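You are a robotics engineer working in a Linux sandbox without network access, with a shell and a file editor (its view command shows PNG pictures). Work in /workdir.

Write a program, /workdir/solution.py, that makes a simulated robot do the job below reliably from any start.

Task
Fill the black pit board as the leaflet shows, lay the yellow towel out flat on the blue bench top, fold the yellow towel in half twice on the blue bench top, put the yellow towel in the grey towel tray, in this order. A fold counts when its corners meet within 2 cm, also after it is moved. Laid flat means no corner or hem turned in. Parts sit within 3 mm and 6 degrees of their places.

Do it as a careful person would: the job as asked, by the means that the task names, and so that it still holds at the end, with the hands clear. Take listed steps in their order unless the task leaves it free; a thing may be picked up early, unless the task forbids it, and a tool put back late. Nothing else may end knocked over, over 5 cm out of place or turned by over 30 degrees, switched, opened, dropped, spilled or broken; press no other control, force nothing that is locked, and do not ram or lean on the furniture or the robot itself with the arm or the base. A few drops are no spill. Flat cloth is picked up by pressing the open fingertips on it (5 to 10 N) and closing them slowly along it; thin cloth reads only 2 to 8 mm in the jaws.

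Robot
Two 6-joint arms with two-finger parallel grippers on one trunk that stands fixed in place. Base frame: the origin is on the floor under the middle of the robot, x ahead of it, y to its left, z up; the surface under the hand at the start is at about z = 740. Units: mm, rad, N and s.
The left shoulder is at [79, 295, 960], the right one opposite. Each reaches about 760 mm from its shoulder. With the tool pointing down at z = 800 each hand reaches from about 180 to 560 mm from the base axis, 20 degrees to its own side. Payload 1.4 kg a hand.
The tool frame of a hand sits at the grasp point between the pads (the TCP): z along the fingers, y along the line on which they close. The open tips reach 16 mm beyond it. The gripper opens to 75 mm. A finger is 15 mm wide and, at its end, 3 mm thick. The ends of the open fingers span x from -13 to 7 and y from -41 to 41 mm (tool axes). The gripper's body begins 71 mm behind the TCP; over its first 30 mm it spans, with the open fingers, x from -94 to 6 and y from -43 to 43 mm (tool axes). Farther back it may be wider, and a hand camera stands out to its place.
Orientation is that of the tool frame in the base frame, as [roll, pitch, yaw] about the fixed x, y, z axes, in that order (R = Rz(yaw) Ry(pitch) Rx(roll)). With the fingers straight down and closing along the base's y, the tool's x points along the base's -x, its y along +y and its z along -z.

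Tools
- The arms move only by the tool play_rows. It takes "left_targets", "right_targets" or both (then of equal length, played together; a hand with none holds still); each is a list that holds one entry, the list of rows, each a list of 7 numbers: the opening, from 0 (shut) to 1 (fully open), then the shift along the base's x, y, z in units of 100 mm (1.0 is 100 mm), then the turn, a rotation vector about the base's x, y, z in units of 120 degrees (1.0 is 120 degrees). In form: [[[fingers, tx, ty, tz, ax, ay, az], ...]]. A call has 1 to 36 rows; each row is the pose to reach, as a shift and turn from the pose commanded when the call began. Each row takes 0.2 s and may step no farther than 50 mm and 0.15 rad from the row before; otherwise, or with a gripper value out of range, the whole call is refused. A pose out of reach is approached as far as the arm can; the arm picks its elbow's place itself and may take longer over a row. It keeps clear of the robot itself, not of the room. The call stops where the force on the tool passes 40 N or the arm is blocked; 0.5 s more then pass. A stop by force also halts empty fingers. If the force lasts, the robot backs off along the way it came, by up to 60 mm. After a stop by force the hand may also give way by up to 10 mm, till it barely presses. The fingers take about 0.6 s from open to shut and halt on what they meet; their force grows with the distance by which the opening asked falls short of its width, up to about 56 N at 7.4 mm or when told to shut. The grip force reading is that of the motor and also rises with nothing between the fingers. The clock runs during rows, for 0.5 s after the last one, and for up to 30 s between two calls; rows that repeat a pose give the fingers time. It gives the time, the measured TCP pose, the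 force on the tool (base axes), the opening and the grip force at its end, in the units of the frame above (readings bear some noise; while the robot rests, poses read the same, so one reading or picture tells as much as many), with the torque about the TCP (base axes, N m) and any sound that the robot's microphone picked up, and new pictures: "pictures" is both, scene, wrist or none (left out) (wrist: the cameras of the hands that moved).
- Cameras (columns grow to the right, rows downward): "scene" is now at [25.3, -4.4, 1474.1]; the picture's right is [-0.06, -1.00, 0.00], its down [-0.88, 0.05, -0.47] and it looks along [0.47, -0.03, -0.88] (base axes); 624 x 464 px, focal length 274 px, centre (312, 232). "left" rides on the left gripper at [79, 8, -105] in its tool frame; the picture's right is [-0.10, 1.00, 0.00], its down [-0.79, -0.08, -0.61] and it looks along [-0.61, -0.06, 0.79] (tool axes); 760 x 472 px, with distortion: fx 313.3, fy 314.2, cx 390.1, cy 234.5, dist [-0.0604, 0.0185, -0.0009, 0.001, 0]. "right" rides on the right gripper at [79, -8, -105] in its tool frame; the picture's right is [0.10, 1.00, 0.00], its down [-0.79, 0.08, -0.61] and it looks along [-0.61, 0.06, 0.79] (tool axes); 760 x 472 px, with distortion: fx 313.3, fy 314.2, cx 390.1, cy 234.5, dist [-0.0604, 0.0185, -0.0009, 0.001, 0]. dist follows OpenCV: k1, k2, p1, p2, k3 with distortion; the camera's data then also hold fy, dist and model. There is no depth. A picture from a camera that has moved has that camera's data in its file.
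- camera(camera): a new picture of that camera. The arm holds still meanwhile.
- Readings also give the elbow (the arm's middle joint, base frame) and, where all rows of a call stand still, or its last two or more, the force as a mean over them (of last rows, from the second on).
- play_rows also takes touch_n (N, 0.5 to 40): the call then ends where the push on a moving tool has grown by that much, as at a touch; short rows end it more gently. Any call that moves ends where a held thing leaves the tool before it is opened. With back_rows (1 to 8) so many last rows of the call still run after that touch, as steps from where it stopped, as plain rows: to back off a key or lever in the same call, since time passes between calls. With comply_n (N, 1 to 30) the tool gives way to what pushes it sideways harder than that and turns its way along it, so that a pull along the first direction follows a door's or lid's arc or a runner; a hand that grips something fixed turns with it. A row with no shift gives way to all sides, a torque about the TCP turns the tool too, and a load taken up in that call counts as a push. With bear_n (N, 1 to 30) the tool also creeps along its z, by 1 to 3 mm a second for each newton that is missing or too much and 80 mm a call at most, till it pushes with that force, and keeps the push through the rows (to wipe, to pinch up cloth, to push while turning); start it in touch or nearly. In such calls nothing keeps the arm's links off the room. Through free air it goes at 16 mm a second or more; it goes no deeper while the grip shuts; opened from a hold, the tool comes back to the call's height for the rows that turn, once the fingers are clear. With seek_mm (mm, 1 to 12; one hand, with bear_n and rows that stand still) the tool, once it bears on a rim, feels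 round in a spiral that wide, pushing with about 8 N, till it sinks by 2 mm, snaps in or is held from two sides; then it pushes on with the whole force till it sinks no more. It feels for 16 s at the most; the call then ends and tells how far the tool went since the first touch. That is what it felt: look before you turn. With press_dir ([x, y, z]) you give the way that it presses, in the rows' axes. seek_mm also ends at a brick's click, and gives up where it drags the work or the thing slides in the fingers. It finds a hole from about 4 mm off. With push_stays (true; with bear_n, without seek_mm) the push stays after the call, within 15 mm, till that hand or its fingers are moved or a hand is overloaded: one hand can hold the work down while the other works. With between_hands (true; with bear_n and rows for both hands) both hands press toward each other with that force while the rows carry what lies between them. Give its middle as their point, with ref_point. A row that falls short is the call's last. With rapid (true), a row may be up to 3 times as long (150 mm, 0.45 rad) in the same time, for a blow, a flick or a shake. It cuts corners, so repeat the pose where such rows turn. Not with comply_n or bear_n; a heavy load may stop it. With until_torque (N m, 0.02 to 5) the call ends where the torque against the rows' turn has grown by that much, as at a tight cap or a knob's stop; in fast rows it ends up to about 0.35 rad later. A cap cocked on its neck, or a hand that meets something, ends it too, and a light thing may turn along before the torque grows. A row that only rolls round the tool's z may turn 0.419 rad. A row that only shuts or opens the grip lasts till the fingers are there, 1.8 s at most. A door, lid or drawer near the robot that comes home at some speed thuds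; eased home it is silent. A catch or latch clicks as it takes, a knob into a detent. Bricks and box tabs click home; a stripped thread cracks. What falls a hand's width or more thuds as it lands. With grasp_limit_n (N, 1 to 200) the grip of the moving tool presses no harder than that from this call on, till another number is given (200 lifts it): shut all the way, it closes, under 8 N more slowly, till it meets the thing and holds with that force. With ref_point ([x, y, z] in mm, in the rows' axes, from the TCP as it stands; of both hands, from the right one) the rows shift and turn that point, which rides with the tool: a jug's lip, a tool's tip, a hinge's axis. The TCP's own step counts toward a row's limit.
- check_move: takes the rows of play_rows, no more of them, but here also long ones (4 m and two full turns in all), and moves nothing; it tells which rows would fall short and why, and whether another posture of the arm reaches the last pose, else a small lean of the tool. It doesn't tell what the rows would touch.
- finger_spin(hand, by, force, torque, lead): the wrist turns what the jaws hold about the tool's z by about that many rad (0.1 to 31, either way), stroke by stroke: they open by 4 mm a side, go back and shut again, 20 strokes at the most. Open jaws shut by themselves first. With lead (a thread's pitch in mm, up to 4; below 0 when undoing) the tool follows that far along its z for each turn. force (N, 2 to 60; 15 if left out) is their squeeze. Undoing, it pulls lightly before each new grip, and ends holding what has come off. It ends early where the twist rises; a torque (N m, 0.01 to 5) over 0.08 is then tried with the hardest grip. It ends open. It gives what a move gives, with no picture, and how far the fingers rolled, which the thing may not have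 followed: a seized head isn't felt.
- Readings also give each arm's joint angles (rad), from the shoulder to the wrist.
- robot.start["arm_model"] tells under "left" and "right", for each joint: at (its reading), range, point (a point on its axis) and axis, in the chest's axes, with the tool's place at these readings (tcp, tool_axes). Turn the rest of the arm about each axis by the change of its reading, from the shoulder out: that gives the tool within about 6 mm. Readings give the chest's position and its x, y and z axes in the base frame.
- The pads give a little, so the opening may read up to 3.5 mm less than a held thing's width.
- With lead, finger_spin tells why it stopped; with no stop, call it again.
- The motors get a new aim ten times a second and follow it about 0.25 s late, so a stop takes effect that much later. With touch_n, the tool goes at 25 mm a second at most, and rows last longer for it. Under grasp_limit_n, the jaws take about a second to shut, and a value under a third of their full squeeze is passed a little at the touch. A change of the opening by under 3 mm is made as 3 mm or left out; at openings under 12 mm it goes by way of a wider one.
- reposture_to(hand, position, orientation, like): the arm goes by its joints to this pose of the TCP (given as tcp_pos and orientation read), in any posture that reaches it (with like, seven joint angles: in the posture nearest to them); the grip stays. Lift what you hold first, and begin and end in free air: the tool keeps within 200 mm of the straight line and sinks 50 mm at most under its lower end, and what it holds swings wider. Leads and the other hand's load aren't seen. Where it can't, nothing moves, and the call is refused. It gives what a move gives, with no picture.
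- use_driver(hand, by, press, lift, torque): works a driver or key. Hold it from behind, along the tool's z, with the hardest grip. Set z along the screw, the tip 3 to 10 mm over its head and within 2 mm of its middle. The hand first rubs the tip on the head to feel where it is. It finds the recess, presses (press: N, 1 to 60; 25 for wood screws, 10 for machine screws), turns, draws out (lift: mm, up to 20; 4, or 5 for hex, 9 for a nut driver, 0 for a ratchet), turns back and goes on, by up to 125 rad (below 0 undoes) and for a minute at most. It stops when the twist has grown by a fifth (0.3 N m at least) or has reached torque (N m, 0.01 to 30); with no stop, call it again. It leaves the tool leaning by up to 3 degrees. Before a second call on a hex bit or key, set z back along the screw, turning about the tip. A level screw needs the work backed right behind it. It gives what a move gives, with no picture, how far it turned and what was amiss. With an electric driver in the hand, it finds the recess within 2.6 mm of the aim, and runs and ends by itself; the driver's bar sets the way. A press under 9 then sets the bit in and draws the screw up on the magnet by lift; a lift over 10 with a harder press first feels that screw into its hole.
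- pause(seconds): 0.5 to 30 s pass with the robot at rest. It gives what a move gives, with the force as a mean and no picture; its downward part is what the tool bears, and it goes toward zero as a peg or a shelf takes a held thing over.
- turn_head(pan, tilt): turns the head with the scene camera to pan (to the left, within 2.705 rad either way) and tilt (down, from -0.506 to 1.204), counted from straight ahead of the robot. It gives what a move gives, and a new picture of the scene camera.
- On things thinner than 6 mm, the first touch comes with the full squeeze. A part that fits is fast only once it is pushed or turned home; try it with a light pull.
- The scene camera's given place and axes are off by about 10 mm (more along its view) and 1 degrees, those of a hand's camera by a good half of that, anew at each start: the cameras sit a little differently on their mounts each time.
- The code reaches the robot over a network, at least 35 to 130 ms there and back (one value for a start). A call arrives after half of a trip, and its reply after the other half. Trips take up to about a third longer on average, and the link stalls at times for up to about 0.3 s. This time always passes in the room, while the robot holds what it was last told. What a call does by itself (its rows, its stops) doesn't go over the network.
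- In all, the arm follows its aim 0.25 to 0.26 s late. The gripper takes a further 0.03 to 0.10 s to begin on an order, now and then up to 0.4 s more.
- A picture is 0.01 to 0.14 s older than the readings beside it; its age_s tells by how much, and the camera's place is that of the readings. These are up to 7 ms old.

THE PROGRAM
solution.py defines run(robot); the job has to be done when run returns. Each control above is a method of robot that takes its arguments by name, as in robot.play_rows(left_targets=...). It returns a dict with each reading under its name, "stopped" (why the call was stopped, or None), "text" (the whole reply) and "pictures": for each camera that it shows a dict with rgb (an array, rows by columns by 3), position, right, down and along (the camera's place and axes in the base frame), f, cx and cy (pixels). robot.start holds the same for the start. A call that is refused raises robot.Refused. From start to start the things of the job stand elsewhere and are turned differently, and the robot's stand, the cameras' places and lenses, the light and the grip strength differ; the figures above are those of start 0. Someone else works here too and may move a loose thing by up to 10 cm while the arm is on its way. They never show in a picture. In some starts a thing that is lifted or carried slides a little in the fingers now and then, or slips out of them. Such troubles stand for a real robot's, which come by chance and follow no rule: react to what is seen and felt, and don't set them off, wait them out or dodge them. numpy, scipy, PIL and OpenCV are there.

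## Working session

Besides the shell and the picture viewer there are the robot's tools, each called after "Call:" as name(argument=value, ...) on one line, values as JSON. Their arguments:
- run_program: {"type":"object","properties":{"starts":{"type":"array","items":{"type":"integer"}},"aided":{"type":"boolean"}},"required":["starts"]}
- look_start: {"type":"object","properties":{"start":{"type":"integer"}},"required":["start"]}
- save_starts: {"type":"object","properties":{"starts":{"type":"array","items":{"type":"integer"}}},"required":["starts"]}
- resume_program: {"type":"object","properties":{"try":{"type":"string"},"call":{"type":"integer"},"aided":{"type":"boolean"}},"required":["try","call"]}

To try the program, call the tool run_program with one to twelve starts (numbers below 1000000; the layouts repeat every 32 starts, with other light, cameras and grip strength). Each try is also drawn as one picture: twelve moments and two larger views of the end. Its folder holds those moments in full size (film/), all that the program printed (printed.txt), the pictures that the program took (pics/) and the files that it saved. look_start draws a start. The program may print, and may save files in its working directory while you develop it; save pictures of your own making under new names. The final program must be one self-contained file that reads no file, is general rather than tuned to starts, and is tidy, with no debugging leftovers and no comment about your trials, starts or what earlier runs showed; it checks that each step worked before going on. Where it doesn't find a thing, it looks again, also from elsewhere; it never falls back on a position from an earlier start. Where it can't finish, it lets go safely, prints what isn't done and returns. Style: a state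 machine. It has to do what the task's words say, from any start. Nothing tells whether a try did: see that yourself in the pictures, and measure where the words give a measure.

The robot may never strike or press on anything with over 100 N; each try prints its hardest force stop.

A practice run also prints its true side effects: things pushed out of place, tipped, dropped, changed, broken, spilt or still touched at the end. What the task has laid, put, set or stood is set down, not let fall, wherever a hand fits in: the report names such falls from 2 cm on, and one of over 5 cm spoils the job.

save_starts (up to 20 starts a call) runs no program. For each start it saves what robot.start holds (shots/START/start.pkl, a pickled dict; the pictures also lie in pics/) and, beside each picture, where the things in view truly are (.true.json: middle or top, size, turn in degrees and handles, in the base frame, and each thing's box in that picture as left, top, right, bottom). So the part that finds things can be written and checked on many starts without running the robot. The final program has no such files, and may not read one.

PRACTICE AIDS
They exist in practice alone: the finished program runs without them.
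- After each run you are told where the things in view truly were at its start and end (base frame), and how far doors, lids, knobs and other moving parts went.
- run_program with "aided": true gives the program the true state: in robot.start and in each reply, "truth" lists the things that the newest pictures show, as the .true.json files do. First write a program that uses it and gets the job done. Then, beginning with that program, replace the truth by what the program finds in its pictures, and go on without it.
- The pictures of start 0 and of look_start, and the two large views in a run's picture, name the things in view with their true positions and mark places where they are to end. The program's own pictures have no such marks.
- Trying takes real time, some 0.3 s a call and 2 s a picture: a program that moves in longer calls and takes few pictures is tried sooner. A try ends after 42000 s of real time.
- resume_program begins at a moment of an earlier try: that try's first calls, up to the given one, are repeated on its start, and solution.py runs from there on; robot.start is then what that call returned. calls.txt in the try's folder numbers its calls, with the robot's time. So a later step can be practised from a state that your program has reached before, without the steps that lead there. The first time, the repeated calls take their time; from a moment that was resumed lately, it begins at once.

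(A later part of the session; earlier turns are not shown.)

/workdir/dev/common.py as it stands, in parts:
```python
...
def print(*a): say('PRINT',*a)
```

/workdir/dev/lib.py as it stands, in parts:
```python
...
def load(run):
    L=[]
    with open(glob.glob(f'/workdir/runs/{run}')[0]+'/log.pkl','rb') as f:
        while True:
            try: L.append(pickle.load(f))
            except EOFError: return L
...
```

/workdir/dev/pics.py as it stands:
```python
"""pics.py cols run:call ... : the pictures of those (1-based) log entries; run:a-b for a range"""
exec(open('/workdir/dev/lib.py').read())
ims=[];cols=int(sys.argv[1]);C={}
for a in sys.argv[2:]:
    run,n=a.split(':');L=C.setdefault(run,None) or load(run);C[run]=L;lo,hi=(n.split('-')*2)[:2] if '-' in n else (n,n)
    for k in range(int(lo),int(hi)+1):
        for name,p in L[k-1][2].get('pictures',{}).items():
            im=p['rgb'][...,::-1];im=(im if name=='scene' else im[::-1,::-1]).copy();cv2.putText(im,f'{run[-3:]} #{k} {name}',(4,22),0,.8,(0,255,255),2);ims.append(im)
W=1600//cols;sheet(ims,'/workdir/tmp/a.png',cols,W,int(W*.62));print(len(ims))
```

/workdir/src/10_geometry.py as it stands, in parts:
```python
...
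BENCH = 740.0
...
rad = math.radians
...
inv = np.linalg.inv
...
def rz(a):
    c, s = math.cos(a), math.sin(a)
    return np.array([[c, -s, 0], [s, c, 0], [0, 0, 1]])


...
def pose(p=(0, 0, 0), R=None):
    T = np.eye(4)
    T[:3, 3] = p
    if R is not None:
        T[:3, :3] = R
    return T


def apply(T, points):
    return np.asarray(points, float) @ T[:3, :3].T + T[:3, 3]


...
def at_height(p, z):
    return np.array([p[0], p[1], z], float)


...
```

View /workdir/tmp/a.png

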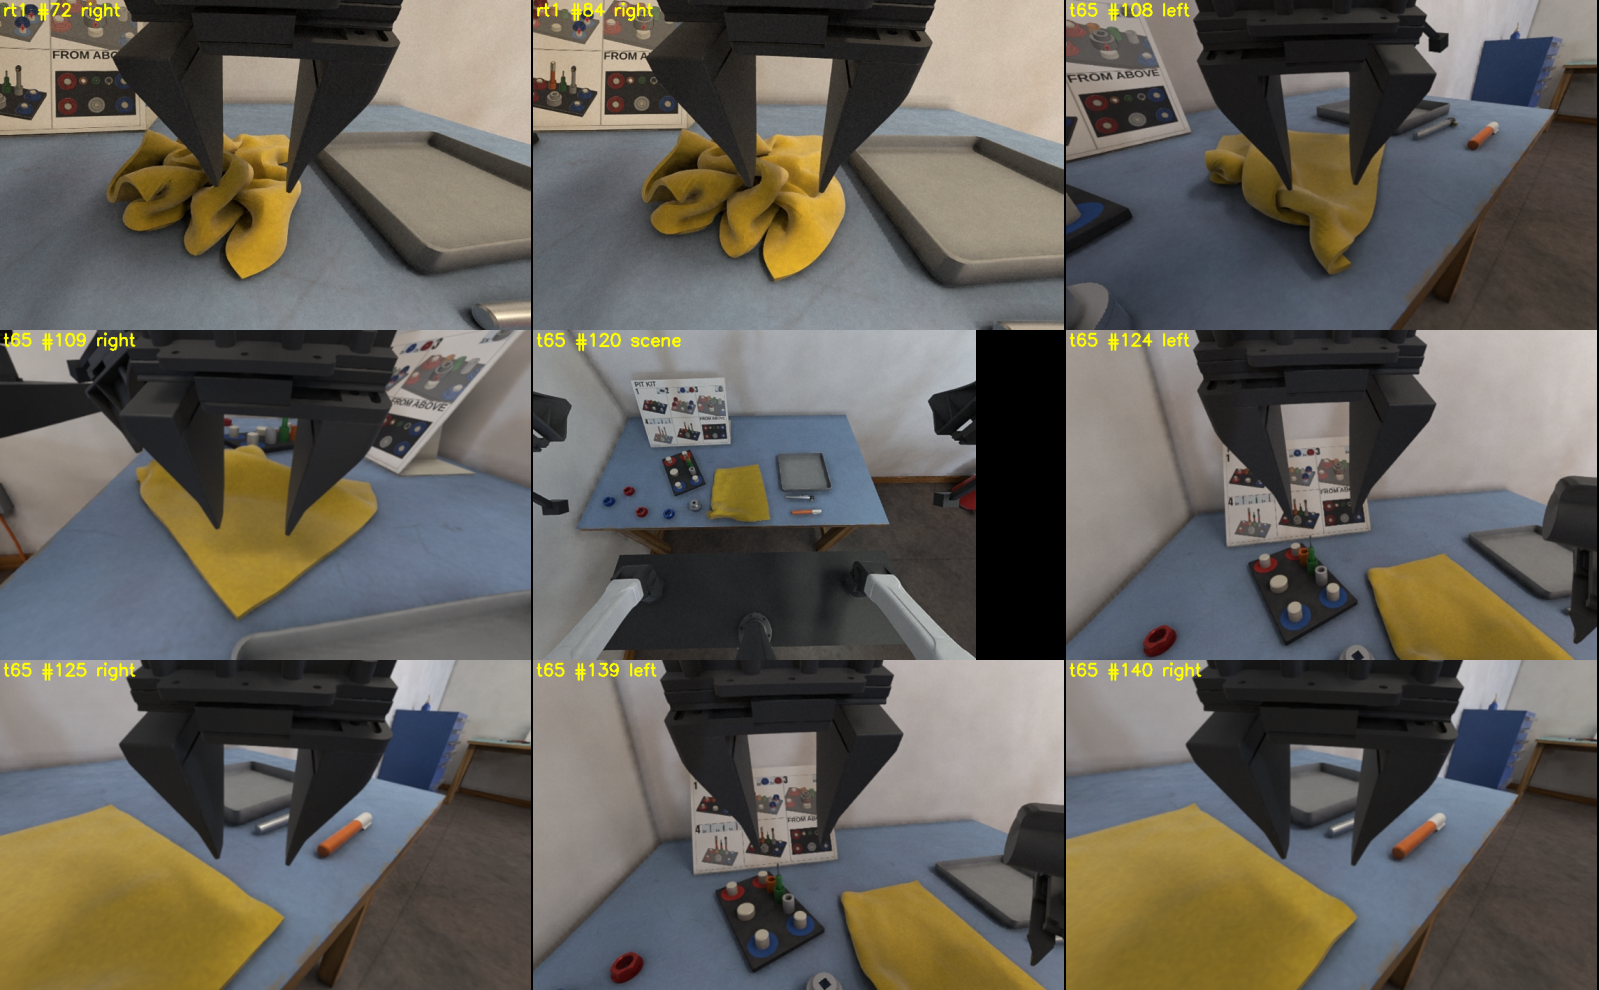

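```bash
cd /workdir; python - <<'E'
exec(open('dev/lib.py').read())
L=load('016_start1')
for k in (100,114):
    c,a,r,st=L[k-1];print({x:y for x,y in a.items() if 'targ' not in x},[np.round(v[0])[:,0] if 0 else np.array(v[0])[:,0] for x,v in a.items() if 'targ' in x],[l[:260] for l in r['text'].split('\n') if not l.startswith(('left','right','chest','head','time'))][:3],r['right_finger_force'])
print([(k+1,a['grasp_limit_n']) for k,(c,a,r,st) in enumerate(L) if 'grasp_limit_n' in a])
L=load('016_start33');ims=[]
for k,(c,a,r,st) in enumerate(L,1):
    for t in r.get('truth',[]):
        if 'valve' in t['name'] and k in(63,64,65,78,79): 
            b=[t for t in r['truth'] if 'board' in t['name']][0];B=pose(at_height(b['centre'],BENCH),rz(rad(b['yaw'])));print(k,apply(inv(B),t['centre']),t['tilt'],t['yaw'],t['size'])
E
python dev/pics.py 3 016_start33:50-63
```

```text
{'pictures': 'none', 'bear_n': 5, 'press_dir': [0, 0, -1]} [array([0.27, 0.  ])] [] 54.5
{'pictures': 'none', 'bear_n': 5, 'press_dir': [0, 0, -1]} [array([0.27, 0.  ]), array([0.27, 0.  ])] [] 55.3
[(41, 45), (53, 45), (54, 200), (66, 200)]
63 [-0.42 42.48 72.  ] 179 71.0 [13.0, 13.0, 92.0]
64 [-0.42 42.48 60.  ] 179 71.0 [13.0, 13.0, 92.0]
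65 [-0.42 42.48 60.  ] 179 71.0 [13.0, 13.0, 92.0]
78 [-0.88 43.82 65.  ] 179 86.0 [13.0, 13.0, 92.0]
79 [-0.42 42.48 60.  ] 179 86.0 [13.0, 13.0, 92.0]
4
```

View /workdir/tmp/a.png

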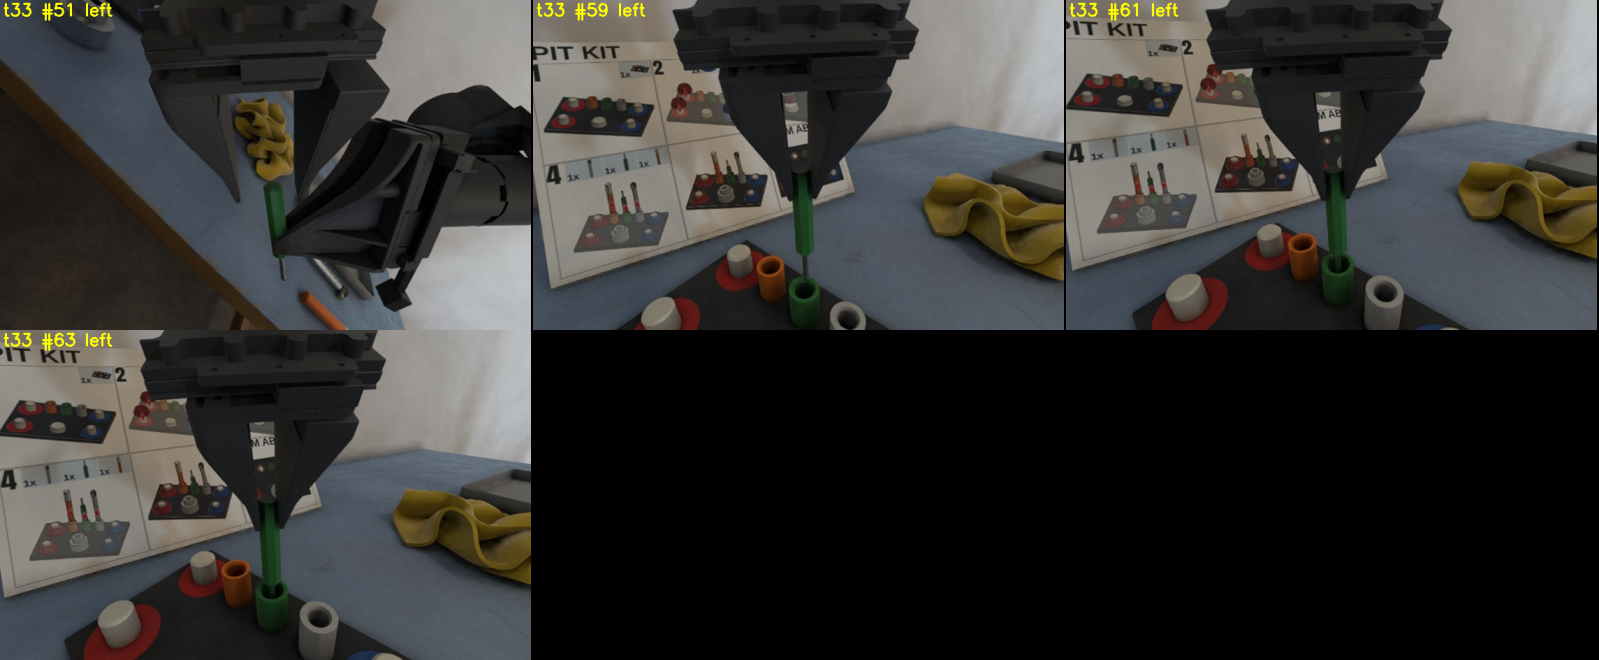

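```bash
cd /workdir; wc -l src/*.py dev/*.py; ls runs
```

```text
   107 src/10_geometry.py
    43 src/20_kinematics.py
   257 src/30_vision.py
   166 src/40_models.py
   209 src/45_finding.py
    99 src/47_towel_sight.py
   243 src/50_arms.py
   222 src/60_moving.py
   410 src/70_parts.py
   142 src/75_strokes.py
   180 src/80_towel.py
   110 src/90_job.py
    42 dev/common.py
    23 dev/ex1.py
    42 dev/ex10.py
    26 dev/ex2.py
    23 dev/ex3.py
     6 dev/ex4.py
    40 dev/ex5.py
    66 dev/ex6.py
    79 dev/ex7.py
    20 dev/ex8.py
    11 dev/ex9.py
    34 dev/fake.py
    15 dev/hook.py
    78 dev/kin0.py
    30 dev/lab_fold.py
    53 dev/lib.py
    56 dev/mock.py
    12 dev/mont.py
     9 dev/pics.py
     9 dev/pinches.py
    13 dev/story.py
     5 dev/sub.py
    13 dev/towel_log.py
  2893 total
002_start1
004_start1
005_start17
005_start2
005_start26
006_start0
007_start0
007_start1
007_start10
007_start13
007_start17
007_start20
007_start26
007_start29
007_start30
007_start6
007_start7
007_start9
008_start1
008_start2
008_start30
009_start1
009_start2
010_start1
010_start10
010_start33
010_start43
011_start1
011_start129
011_start161
011_start193
011_start225
011_start33
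011_start65
011_start97
012_start10
013_start36
013_start43
013_start59
013_start69
013_start74
014_start100
014_start101
014_start106
014_start107
014_start112
014_start123
015_start132
015_start139
015_start153
015_start170
015_start186
015_start209
015_start219
016_start1
016_start33
016_start65
```

```bash
cd /workdir; cat src/10_geometry.py src/20_kinematics.py src/30_vision.py
```

```text
import collections
import copy
import itertools
import math

import cv2
import numpy as np
from scipy.ndimage import gaussian_filter1d, maximum_filter1d
from scipy.optimize import least_squares
from scipy.sparse.csgraph import shortest_path
from scipy.spatial import ConvexHull
from scipy.spatial.distance import cdist
from scipy.spatial.transform import Rotation

BENCH = 740.0
BENCH_HALF = np.array([350.0, 650.0])
SIDE = {"left": 1, "right": -1}
OTHER = {"left": "right", "right": "left"}
UP = np.array([0.0, 0.0, 1.0])
rad = math.radians
norm = np.linalg.norm
inv = np.linalg.inv


class Trouble(Exception):
    """A step has not worked; the state machine decides what follows."""


# ---------------------------------------------------------------- geometry


def rx(a):
    c, s = math.cos(a), math.sin(a)
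    return np.array([[1, 0, 0], [0, c, -s], [0, s, c]])


def ry(a):
    c, s = math.cos(a), math.sin(a)
    return np.array([[c, 0, s], [0, 1, 0], [-s, 0, c]])


def rz(a):
    c, s = math.cos(a), math.sin(a)
    return np.array([[c, -s, 0], [s, c, 0], [0, 0, 1]])


def rotm(vector):
    return cv2.Rodrigues(np.array(vector, float))[0]


def rotvec(R):
    return Rotation.from_matrix(R).as_rotvec()


def pose(p=(0, 0, 0), R=None):
    T = np.eye(4)
    T[:3, 3] = p
    if R is not None:
        T[:3, :3] = R
    return T


def apply(T, points):
    return np.asarray(points, float) @ T[:3, :3].T + T[:3, 3]


def shifted(T, by):
    return pose(T[:3, 3] + by, T[:3, :3])


def nudged(T, d):
    """T after a small shift d[:3] and turn d[3:], both in its own axes."""
    return T @ pose(d[:3], rotm(d[3:]))


def offset(A, B):
    """The d for which nudged(A, d) is B."""
    E = inv(A) @ B
    return np.r_[E[:3, 3], rotvec(E[:3, :3])]


def unit(v):
    v = np.asarray(v, float)
    return v / np.maximum(norm(v, axis=-1, keepdims=True), 1e-9)


def wrap(angle, period=2 * math.pi):
    return (angle + period / 2) % period - period / 2


def bearing(v):
    return math.atan2(v[1], v[0])


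def level(angle):
    return np.array([math.cos(angle), math.sin(angle), 0.0])


def at_height(p, z):
    return np.array([p[0], p[1], z], float)


def tool(p, heading, lean=0.0):
    """Tool pose with a level closing line; the fingers lean along heading, away from the camera."""
    return pose(p, rz(heading) @ ry(math.pi - lean))


# ---------------------------------------------------------------- arm kinematics

UPPER_ARM, FOREARM, BEND = 264.0, math.hypot(60, 245), math.atan2(60, 245)
LINKS = np.array([[20, 0, 0], [0, 0, 264], [-60, 0, 245], [0, 0, 74.1], [0, 0, 0], [44, 0, 166.3]], float)
LOWEST = np.array([-1.9, -1.536, 0.3, -1.536, -1.536, -2.059])
HIGHEST = np.array([1.9, 2.059, 3.054, 1.536, 1.536, 2.059])


def shoulder(hand):
    return np.array([60.0, 300.0 * SIDE[hand], 960.0])


def frames(hand, angles):
    """The frame at the end of each link; the last is the tool's."""
    T, result = pose(shoulder(hand)), []
    for turn, angle, link in zip((rz, ry, ry, ry, rx, rz), angles, LINKS):
        T = T @ pose(R=turn(angle)) @ pose(link)
        result.append(T)
    return result


def angles_for(hand, T):
    """Joint angles for a tool pose with the elbow up; the elbow is negative where it is too far."""
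    wrist = apply(T, -LINKS[5]) - shoulder(hand)
    swing = bearing(wrist)
    M = rz(-swing) @ T[:3, :3]
    pitch = wrap(math.atan2(M[0, 2], M[2, 2]) - math.pi) + math.pi
    out = math.hypot(*wrist[:2]) - 20 - LINKS[3, 2] * math.sin(pitch)
    up = wrist[2] - LINKS[3, 2] * math.cos(pitch)
    cosine = (out**2 + up**2 - UPPER_ARM**2 - FOREARM**2) / (2 * UPPER_ARM * FOREARM)
    fold = math.acos(max(cosine, -1)) if cosine <= 1 else 0.0
    lift = math.atan2(out, up) - math.atan2(FOREARM * math.sin(fold), UPPER_ARM + FOREARM * math.cos(fold))
    elbow = fold + BEND if cosine <= 1 else 1 - cosine
    yaw = math.asin(min(1, max(-1, -M[1, 2])))
    return np.array([swing, lift, elbow, pitch - lift - fold - BEND, yaw, math.atan2(M[1, 0], M[1, 1])])


def weight_torques(angles):
    """The torque of the arm's own weight on the shoulder, the elbow and the wrist (N m)."""
    upper, fore, hand = np.cumsum(angles[1:4])
    wrist = (1.0 + 0.49 * math.cos(angles[4])) * math.sin(hand)
    elbow = wrist + 5.2 * math.sin(fore - BEND)
    return np.array([elbow + 8.5 * math.sin(upper), elbow, wrist])
# ---------------------------------------------------------------- pictures and outline fitting


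def tone(rgb):
    """Brightness and two colour ratios on a log scale, so that contrasts outlast the light."""
    log = np.log(np.asarray(rgb, np.float32) + 10)
    return np.stack([0.6 * log.mean(-1), log[..., 0] - log[..., 1], log[..., 2] - log[..., 1]], -1)


class Solid:
    """A convex piece of a thing. With no colour it only hides what lies behind it; a shiny one has vague rims."""

    def __init__(self, points, colour=None, traced=True, shiny=False):
        points = np.array(points, float)
        hull = ConvexHull(points)
        self.points = points[hull.vertices]
        self.planes = np.unique(hull.equations.round(5), axis=0)
        self.low, self.high = self.points.min(0), self.points.max(0)
        self.centre = (self.low + self.high) / 2
        self.radius = norm(self.points - self.centre, axis=1).max()
        self.tone = np.full(3, np.nan) if colour is None else tone(colour)
        self.traced, self.shiny = traced and colour is not None, shiny

    def depth(self, origin, rays):
        """How far each unit ray runs till it meets the piece."""
        depth = np.full(len(rays), np.inf)
        middle = self.centre - origin
        near = np.flatnonzero(middle @ middle - (rays @ middle) ** 2 < self.radius**2)
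        if len(near):
            slope = rays[near] @ self.planes[:, :3].T
            reach = -(self.planes[:, :3] @ origin + self.planes[:, 3]) / np.where(slope == 0, 1e-12, slope)
            enter = np.where(slope < 0, reach, -np.inf).max(1)
            leave = np.where(slope >= 0, reach, np.inf).min(1)
            depth[near] = np.where((enter < leave) & (leave > 0), enter, np.inf)
        return depth


def rings(profile, sides, at=(0, 0), turn=0.0):
    a = turn + np.arange(sides) * 2 * math.pi / sides
    return np.vstack([np.c_[at[0] + r * np.cos(a), at[1] + r * np.sin(a), np.full(sides, z)] for r, z in profile])


def turned(profile, colour, at=(0, 0), sides=36, traced=True):
    """An upright round piece from (radius, height) pairs."""
    return Solid(rings(profile, sides, at), colour, traced)


def block(xs, ys, zs, colour=None, traced=True):
    return Solid(list(itertools.product(xs, ys, zs)), colour, traced)


def moved(solid, T):
    result = copy.copy(solid)
    result.points, result.centre = apply(T, solid.points), apply(T, solid.centre)
    result.low, result.high = result.points.min(0), result.points.max(0)
    result.planes = solid.planes @ inv(T)
    return result


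def first_hit(things, origin, rays):
    """Distance to, identity of and tone of what each ray meets among (solids, pose) pairs."""
    depth = np.full(len(rays), np.inf)
    which = np.zeros(len(rays), np.int64)
    tones = np.full((len(rays), 3), np.nan)
    for solids, T in things:
        start, along = (origin - T[:3, 3]) @ T[:3, :3], rays @ T[:3, :3]
        for solid in solids:
            d = solid.depth(start, along)
            nearer = d < depth
            depth[nearer], which[nearer], tones[nearer] = d[nearer], id(solid), solid.tone
    return depth, which, tones


class View:
    """A picture, the pose of its camera, and the known things that it shows."""

    def __init__(self, picture, T, things=()):
        self.rgb = picture["rgb"].astype(np.float32)
        self.tones = tone(cv2.GaussianBlur(self.rgb, (0, 0), 0.7))
        self.size = np.array(self.rgb.shape[1::-1])
        self.focal = np.array([picture["f"], picture.get("fy", picture["f"])])
        self.centre = np.array([picture["cx"], picture["cy"]]) - 0.5
        self.dist = np.array(picture.get("dist", np.zeros(5)), float)
        self.T = T
        self.things = list(things)

    @property
    def eye(self):
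        return self.T[:3, 3]

    def among(self, things):
        """The same view with more known things in it."""
        view = copy.copy(self)
        view.things = self.things + list(things)
        return view

    def pixels(self, local):
        """Pixels of points given in the camera's axes."""
        xy = local[..., :2] / np.maximum(local[..., 2:], 1e-3)
        x, y = xy[..., 0], xy[..., 1]
        r2 = np.minimum(x * x + y * y, 3.0)
        k1, k2, p1, p2, k3 = self.dist
        bend = 1 + r2 * (k1 + r2 * (k2 + r2 * k3))
        u = x * bend + 2 * p1 * x * y + p2 * (r2 + 2 * x * x)
        v = y * bend + 2 * p2 * x * y + p1 * (r2 + 2 * y * y)
        return np.stack([u, v], -1) * self.focal + self.centre

    def project(self, points):
        return self.pixels((np.asarray(points, float) - self.eye) @ self.T[:3, :3])

    def rays(self, uv):
        flat = ((np.asarray(uv, float) - self.centre) / self.focal).reshape(-1, 1, 2)
        xy = cv2.undistortPoints(flat, np.eye(3), self.dist).reshape(-1, 2)
        return (unit(np.c_[xy, np.ones(len(xy))]) @ self.T[:3, :3].T).reshape(np.shape(uv)[:-1] + (3,))

    def on_plane(self, uv, z):
        rays = self.rays(uv)
        return self.eye + rays * (z - self.eye[2]) / np.minimum(rays[..., 2:], -1e-3)

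    def shows(self, uv, rim=3):
        return ((uv > rim) & (uv < self.size - 1 - rim)).all(-1)

    def sample(self, image, uv):
        return cv2.remap(image, uv.astype(np.float32), None, cv2.INTER_LINEAR, borderMode=cv2.BORDER_REPLICATE)


class Outline:
    """Points on the visible rims of a thing, with their normals and the contrast expected there."""

    def __init__(self, view, solids, T, spacing=3.5, behind=None, clear=2.0):
        to_camera = inv(view.T) @ T
        points, outward, owner = [np.zeros((0, 3))], [np.zeros((0, 2))], [np.zeros(0, np.int64)]
        for solid in solids:
            local = apply(to_camera, solid.points)
            if not solid.traced or local[:, 2].min() < 8:
                continue
            flat = local[:, :2] / local[:, 2:] * view.focal[0]
            ring = cv2.convexHull(flat.astype(np.float32), returnPoints=False).ravel()
            ring = np.r_[ring, ring[0]]
            steps = np.diff(flat[ring], axis=0)
            run = np.r_[0, np.cumsum(norm(steps, axis=1))]
            s = np.arange(spacing / 2, run[-1], max(spacing, run[-1] / 300))
            k = np.searchsorted(run, s, "right") - 1
            share = ((s - run[k]) / (run[k + 1] - run[k]))[:, None]
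            points.append(solid.points[ring[k]] * (1 - share) + solid.points[ring[k + 1]] * share)
            outward.append(unit(steps[k])[:, ::-1] * [1, -1])
            owner.append(np.full(len(s), id(solid)))
        points, outward, owner = np.vstack(points), np.vstack(outward), np.concatenate(owner)
        local = apply(to_camera, points)
        shown = view.shows(view.pixels(local), 5)
        points, outward, owner, local = points[shown], outward[shown], owner[shown], local[shown]
        aside = np.c_[outward, np.zeros(len(local))] * local[:, 2:] / view.focal[0]
        rays = unit(np.vstack([local - aside, local + aside, local + clear * aside])) @ view.T[:3, :3].T
        depth, which, tones = first_hit(view.things + [(solids, T)], view.eye, rays)
        if behind is not None:
            tones[np.isinf(depth)] = tone(behind)
        inner, outer, beyond = tones.reshape(3, -1, 3)
        good = (which[: len(owner)] == owner) & (norm(inner - outer, axis=1) > 0.1) & ~np.isnan(beyond[:, 0])
        good &= depth.reshape(3, -1)[1] > norm(local, axis=1) - 6
        self.points, self.owner, self.contrast = points[good], owner[good], (inner - outer)[good]
        self.uv = view.pixels(local[good])
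        along = view.pixels((local + aside[:, [1, 0, 2]] * [1, -1, 0])[good]) - self.uv
        self.normal = unit(along)[:, ::-1] * [-1, 1]
        self.shiny = np.isin(self.owner, [id(solid) for solid in solids if solid.shiny])
        self.contrast[self.shiny & (abs(self.contrast[:, 0]) < 0.35), 0] = 0
        self.vagueness = np.where(self.shiny, np.maximum(1.5, 1.1 * view.focal[0] / local[good, 2]), 1.0)

    def search(self, view, reach):
        """For each point, how far along its normal the expected contrast lies, and how clear it is."""
        if not len(self.uv):
            return np.zeros(0), np.zeros(0)
        s = np.arange(-reach - 3, reach + 3.01, 0.5)
        line = self.uv[:, None] + s[:, None] * self.normal[:, None]
        size = norm(self.contrast, axis=1) + 1e-6
        profile = np.einsum("nsc,nc->ns", view.sample(view.tones, line), self.contrast / size[:, None])
        drop = (profile[:, :-6] - profile[:, 6:]) / (np.minimum(size, 0.7) / self.vagueness).clip(0.1)[:, None]
        peak = (drop[:, 3:-3] >= drop[:, 2:-4]) & (drop[:, 3:-3] > drop[:, 4:-2])
        strength = np.tanh(2.5 * drop[:, 3:-3]) * peak
        best = (strength * np.exp(-0.5 * (s[6:-6] / reach) ** 2)).argmax(1)
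        found, clarity = s[6:-6][best], strength[np.arange(len(best)), best]
        fine = np.arange(-3, 3.01, 0.5)
        for _ in range(2):
            rgb = view.sample(view.rgb, self.uv[:, None] + (found[:, None] + fine)[..., None] * self.normal[:, None])
            slope = np.einsum("nsc,nc->ns", -np.diff(rgb, axis=1), unit(rgb[:, 2] - rgb[:, -3]))
            weight = np.maximum(slope, 0) ** 2 * np.exp(-0.5 * ((fine[1:] - 0.25) / 2) ** 2) + 1e-9
            found = found + ~self.shiny * (weight @ (fine[1:] - 0.25)) / weight.sum(1)
        return found, np.where(clarity > 0.3, clarity, 0)


def slopes(view, blur):
    """Half-size maps of the tones' slopes along columns and rows, with their size evened out."""
    small = cv2.GaussianBlur(cv2.pyrDown(view.tones), (0, 0), 0.7)
    both = np.dstack([cv2.Sobel(small, -1, 1, 0), cv2.Sobel(small, -1, 0, 1)]) / 8
    both /= norm(both, axis=2, keepdims=True) + 0.04
    return cv2.GaussianBlur(both, (0, 0), blur)


def slide(view, solids, guesses, reach, behind=None, blur=1.0):
    """Slide the outline of each guessed pose over the picture; (score, pose) pairs, the best first."""
    r = int(reach / 2) + 1
    padded = np.pad(slopes(view, blur), ((r, r), (r, r), (0, 0)))
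    grid = np.mgrid[-r : r + 1, -r : r + 1]
    fade = 1 - 0.15 * (grid**2).sum(0) / r**2
    results = []
    for T in guesses:
        outline = Outline(view, solids, T, 3.0, behind)
        if len(outline.uv) < 12:
            continue
        score = np.zeros((2 * r + 1, 2 * r + 1), np.float32)
        wanted = -(outline.normal[:, :, None] * unit(outline.contrast)[:, None]).reshape(-1, 6).astype(np.float32)
        picks = np.unique(np.linspace(0, len(wanted) - 1, 220).astype(int))
        for (u, v), w in zip((outline.uv[picks] / 2).round().astype(int), wanted[picks]):
            score += padded[v : v + 2 * r + 1, u : u + 2 * r + 1] @ w
        v, u = np.unravel_index((score * fade).argmax(), score.shape)
        middle = apply(T, outline.points.mean(0))
        before, after = unit(middle - view.eye), view.rays(view.project(middle) + 2.0 * np.array([u - r, v - r]))
        swing = pose(view.eye) @ pose(R=rotm(np.cross(before, after))) @ pose(-view.eye)
        results.append((score[v, u] * fade[v, u] / (len(picks) + 10), swing @ T))
    return sorted(results, key=lambda result: -result[0])


class Fit:
    """The pose of a thing that best explains its outlines in some views.

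    The prior is a pose and the spread, in its own axes, of three shifts (mm) and turns (degrees).
    """

    def __init__(self, views, solids, T, spread, prior=None, reaches=(8, 5, 3, 2, 2), behind=None):
        prior = T if prior is None else prior
        stiffness = np.diag(1 / (np.array(spread) * [1, 1, 1, rad(1), rad(1), rad(1)]) ** 2)
        self.T, self.share, self.count, self.cov, self.edges = T, 0.0, 0, inv(stiffness), []
        for reach in reaches:
            self.edges = []
            for view in views:
                outline = Outline(view, solids, self.T, behind=behind)
                found, clarity = outline.search(view, reach)
                self.edges.append((view, outline, outline.uv + found[:, None] * outline.normal, clarity))
            clarity = np.concatenate([edge[3] for edge in self.edges])
            if (clarity > 0).sum() < 8:
                self.share = 0.0
                return
            for _ in range(3):
                miss = self.misses(self.T)
                steps = np.diag([0.01, 0.01, 0.01, 1e-4, 1e-4, 1e-4])
                J = np.array([(self.misses(nudged(self.T, d)) - miss) / d.sum() for d in steps]).T
                weight = clarity / (1 + (miss / (0.3 * reach)) ** 2) ** 2
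                information = (J.T * weight) @ J + stiffness
                pull = J.T @ (weight * miss) - stiffness @ offset(self.T, prior)
                self.T = nudged(self.T, -np.linalg.solve(information, pull))
            agree = (abs(self.misses(self.T)) < 1.2) & (clarity > 0)
            self.share, self.count, self.cov = agree.mean(), int(agree.sum()), inv(information)

    def misses(self, T):
        misses = [(v.project(apply(T, o.points)) - uv) * o.normal / o.vagueness[:, None] for v, o, uv, _ in self.edges]
        return np.vstack(misses).sum(1)
```

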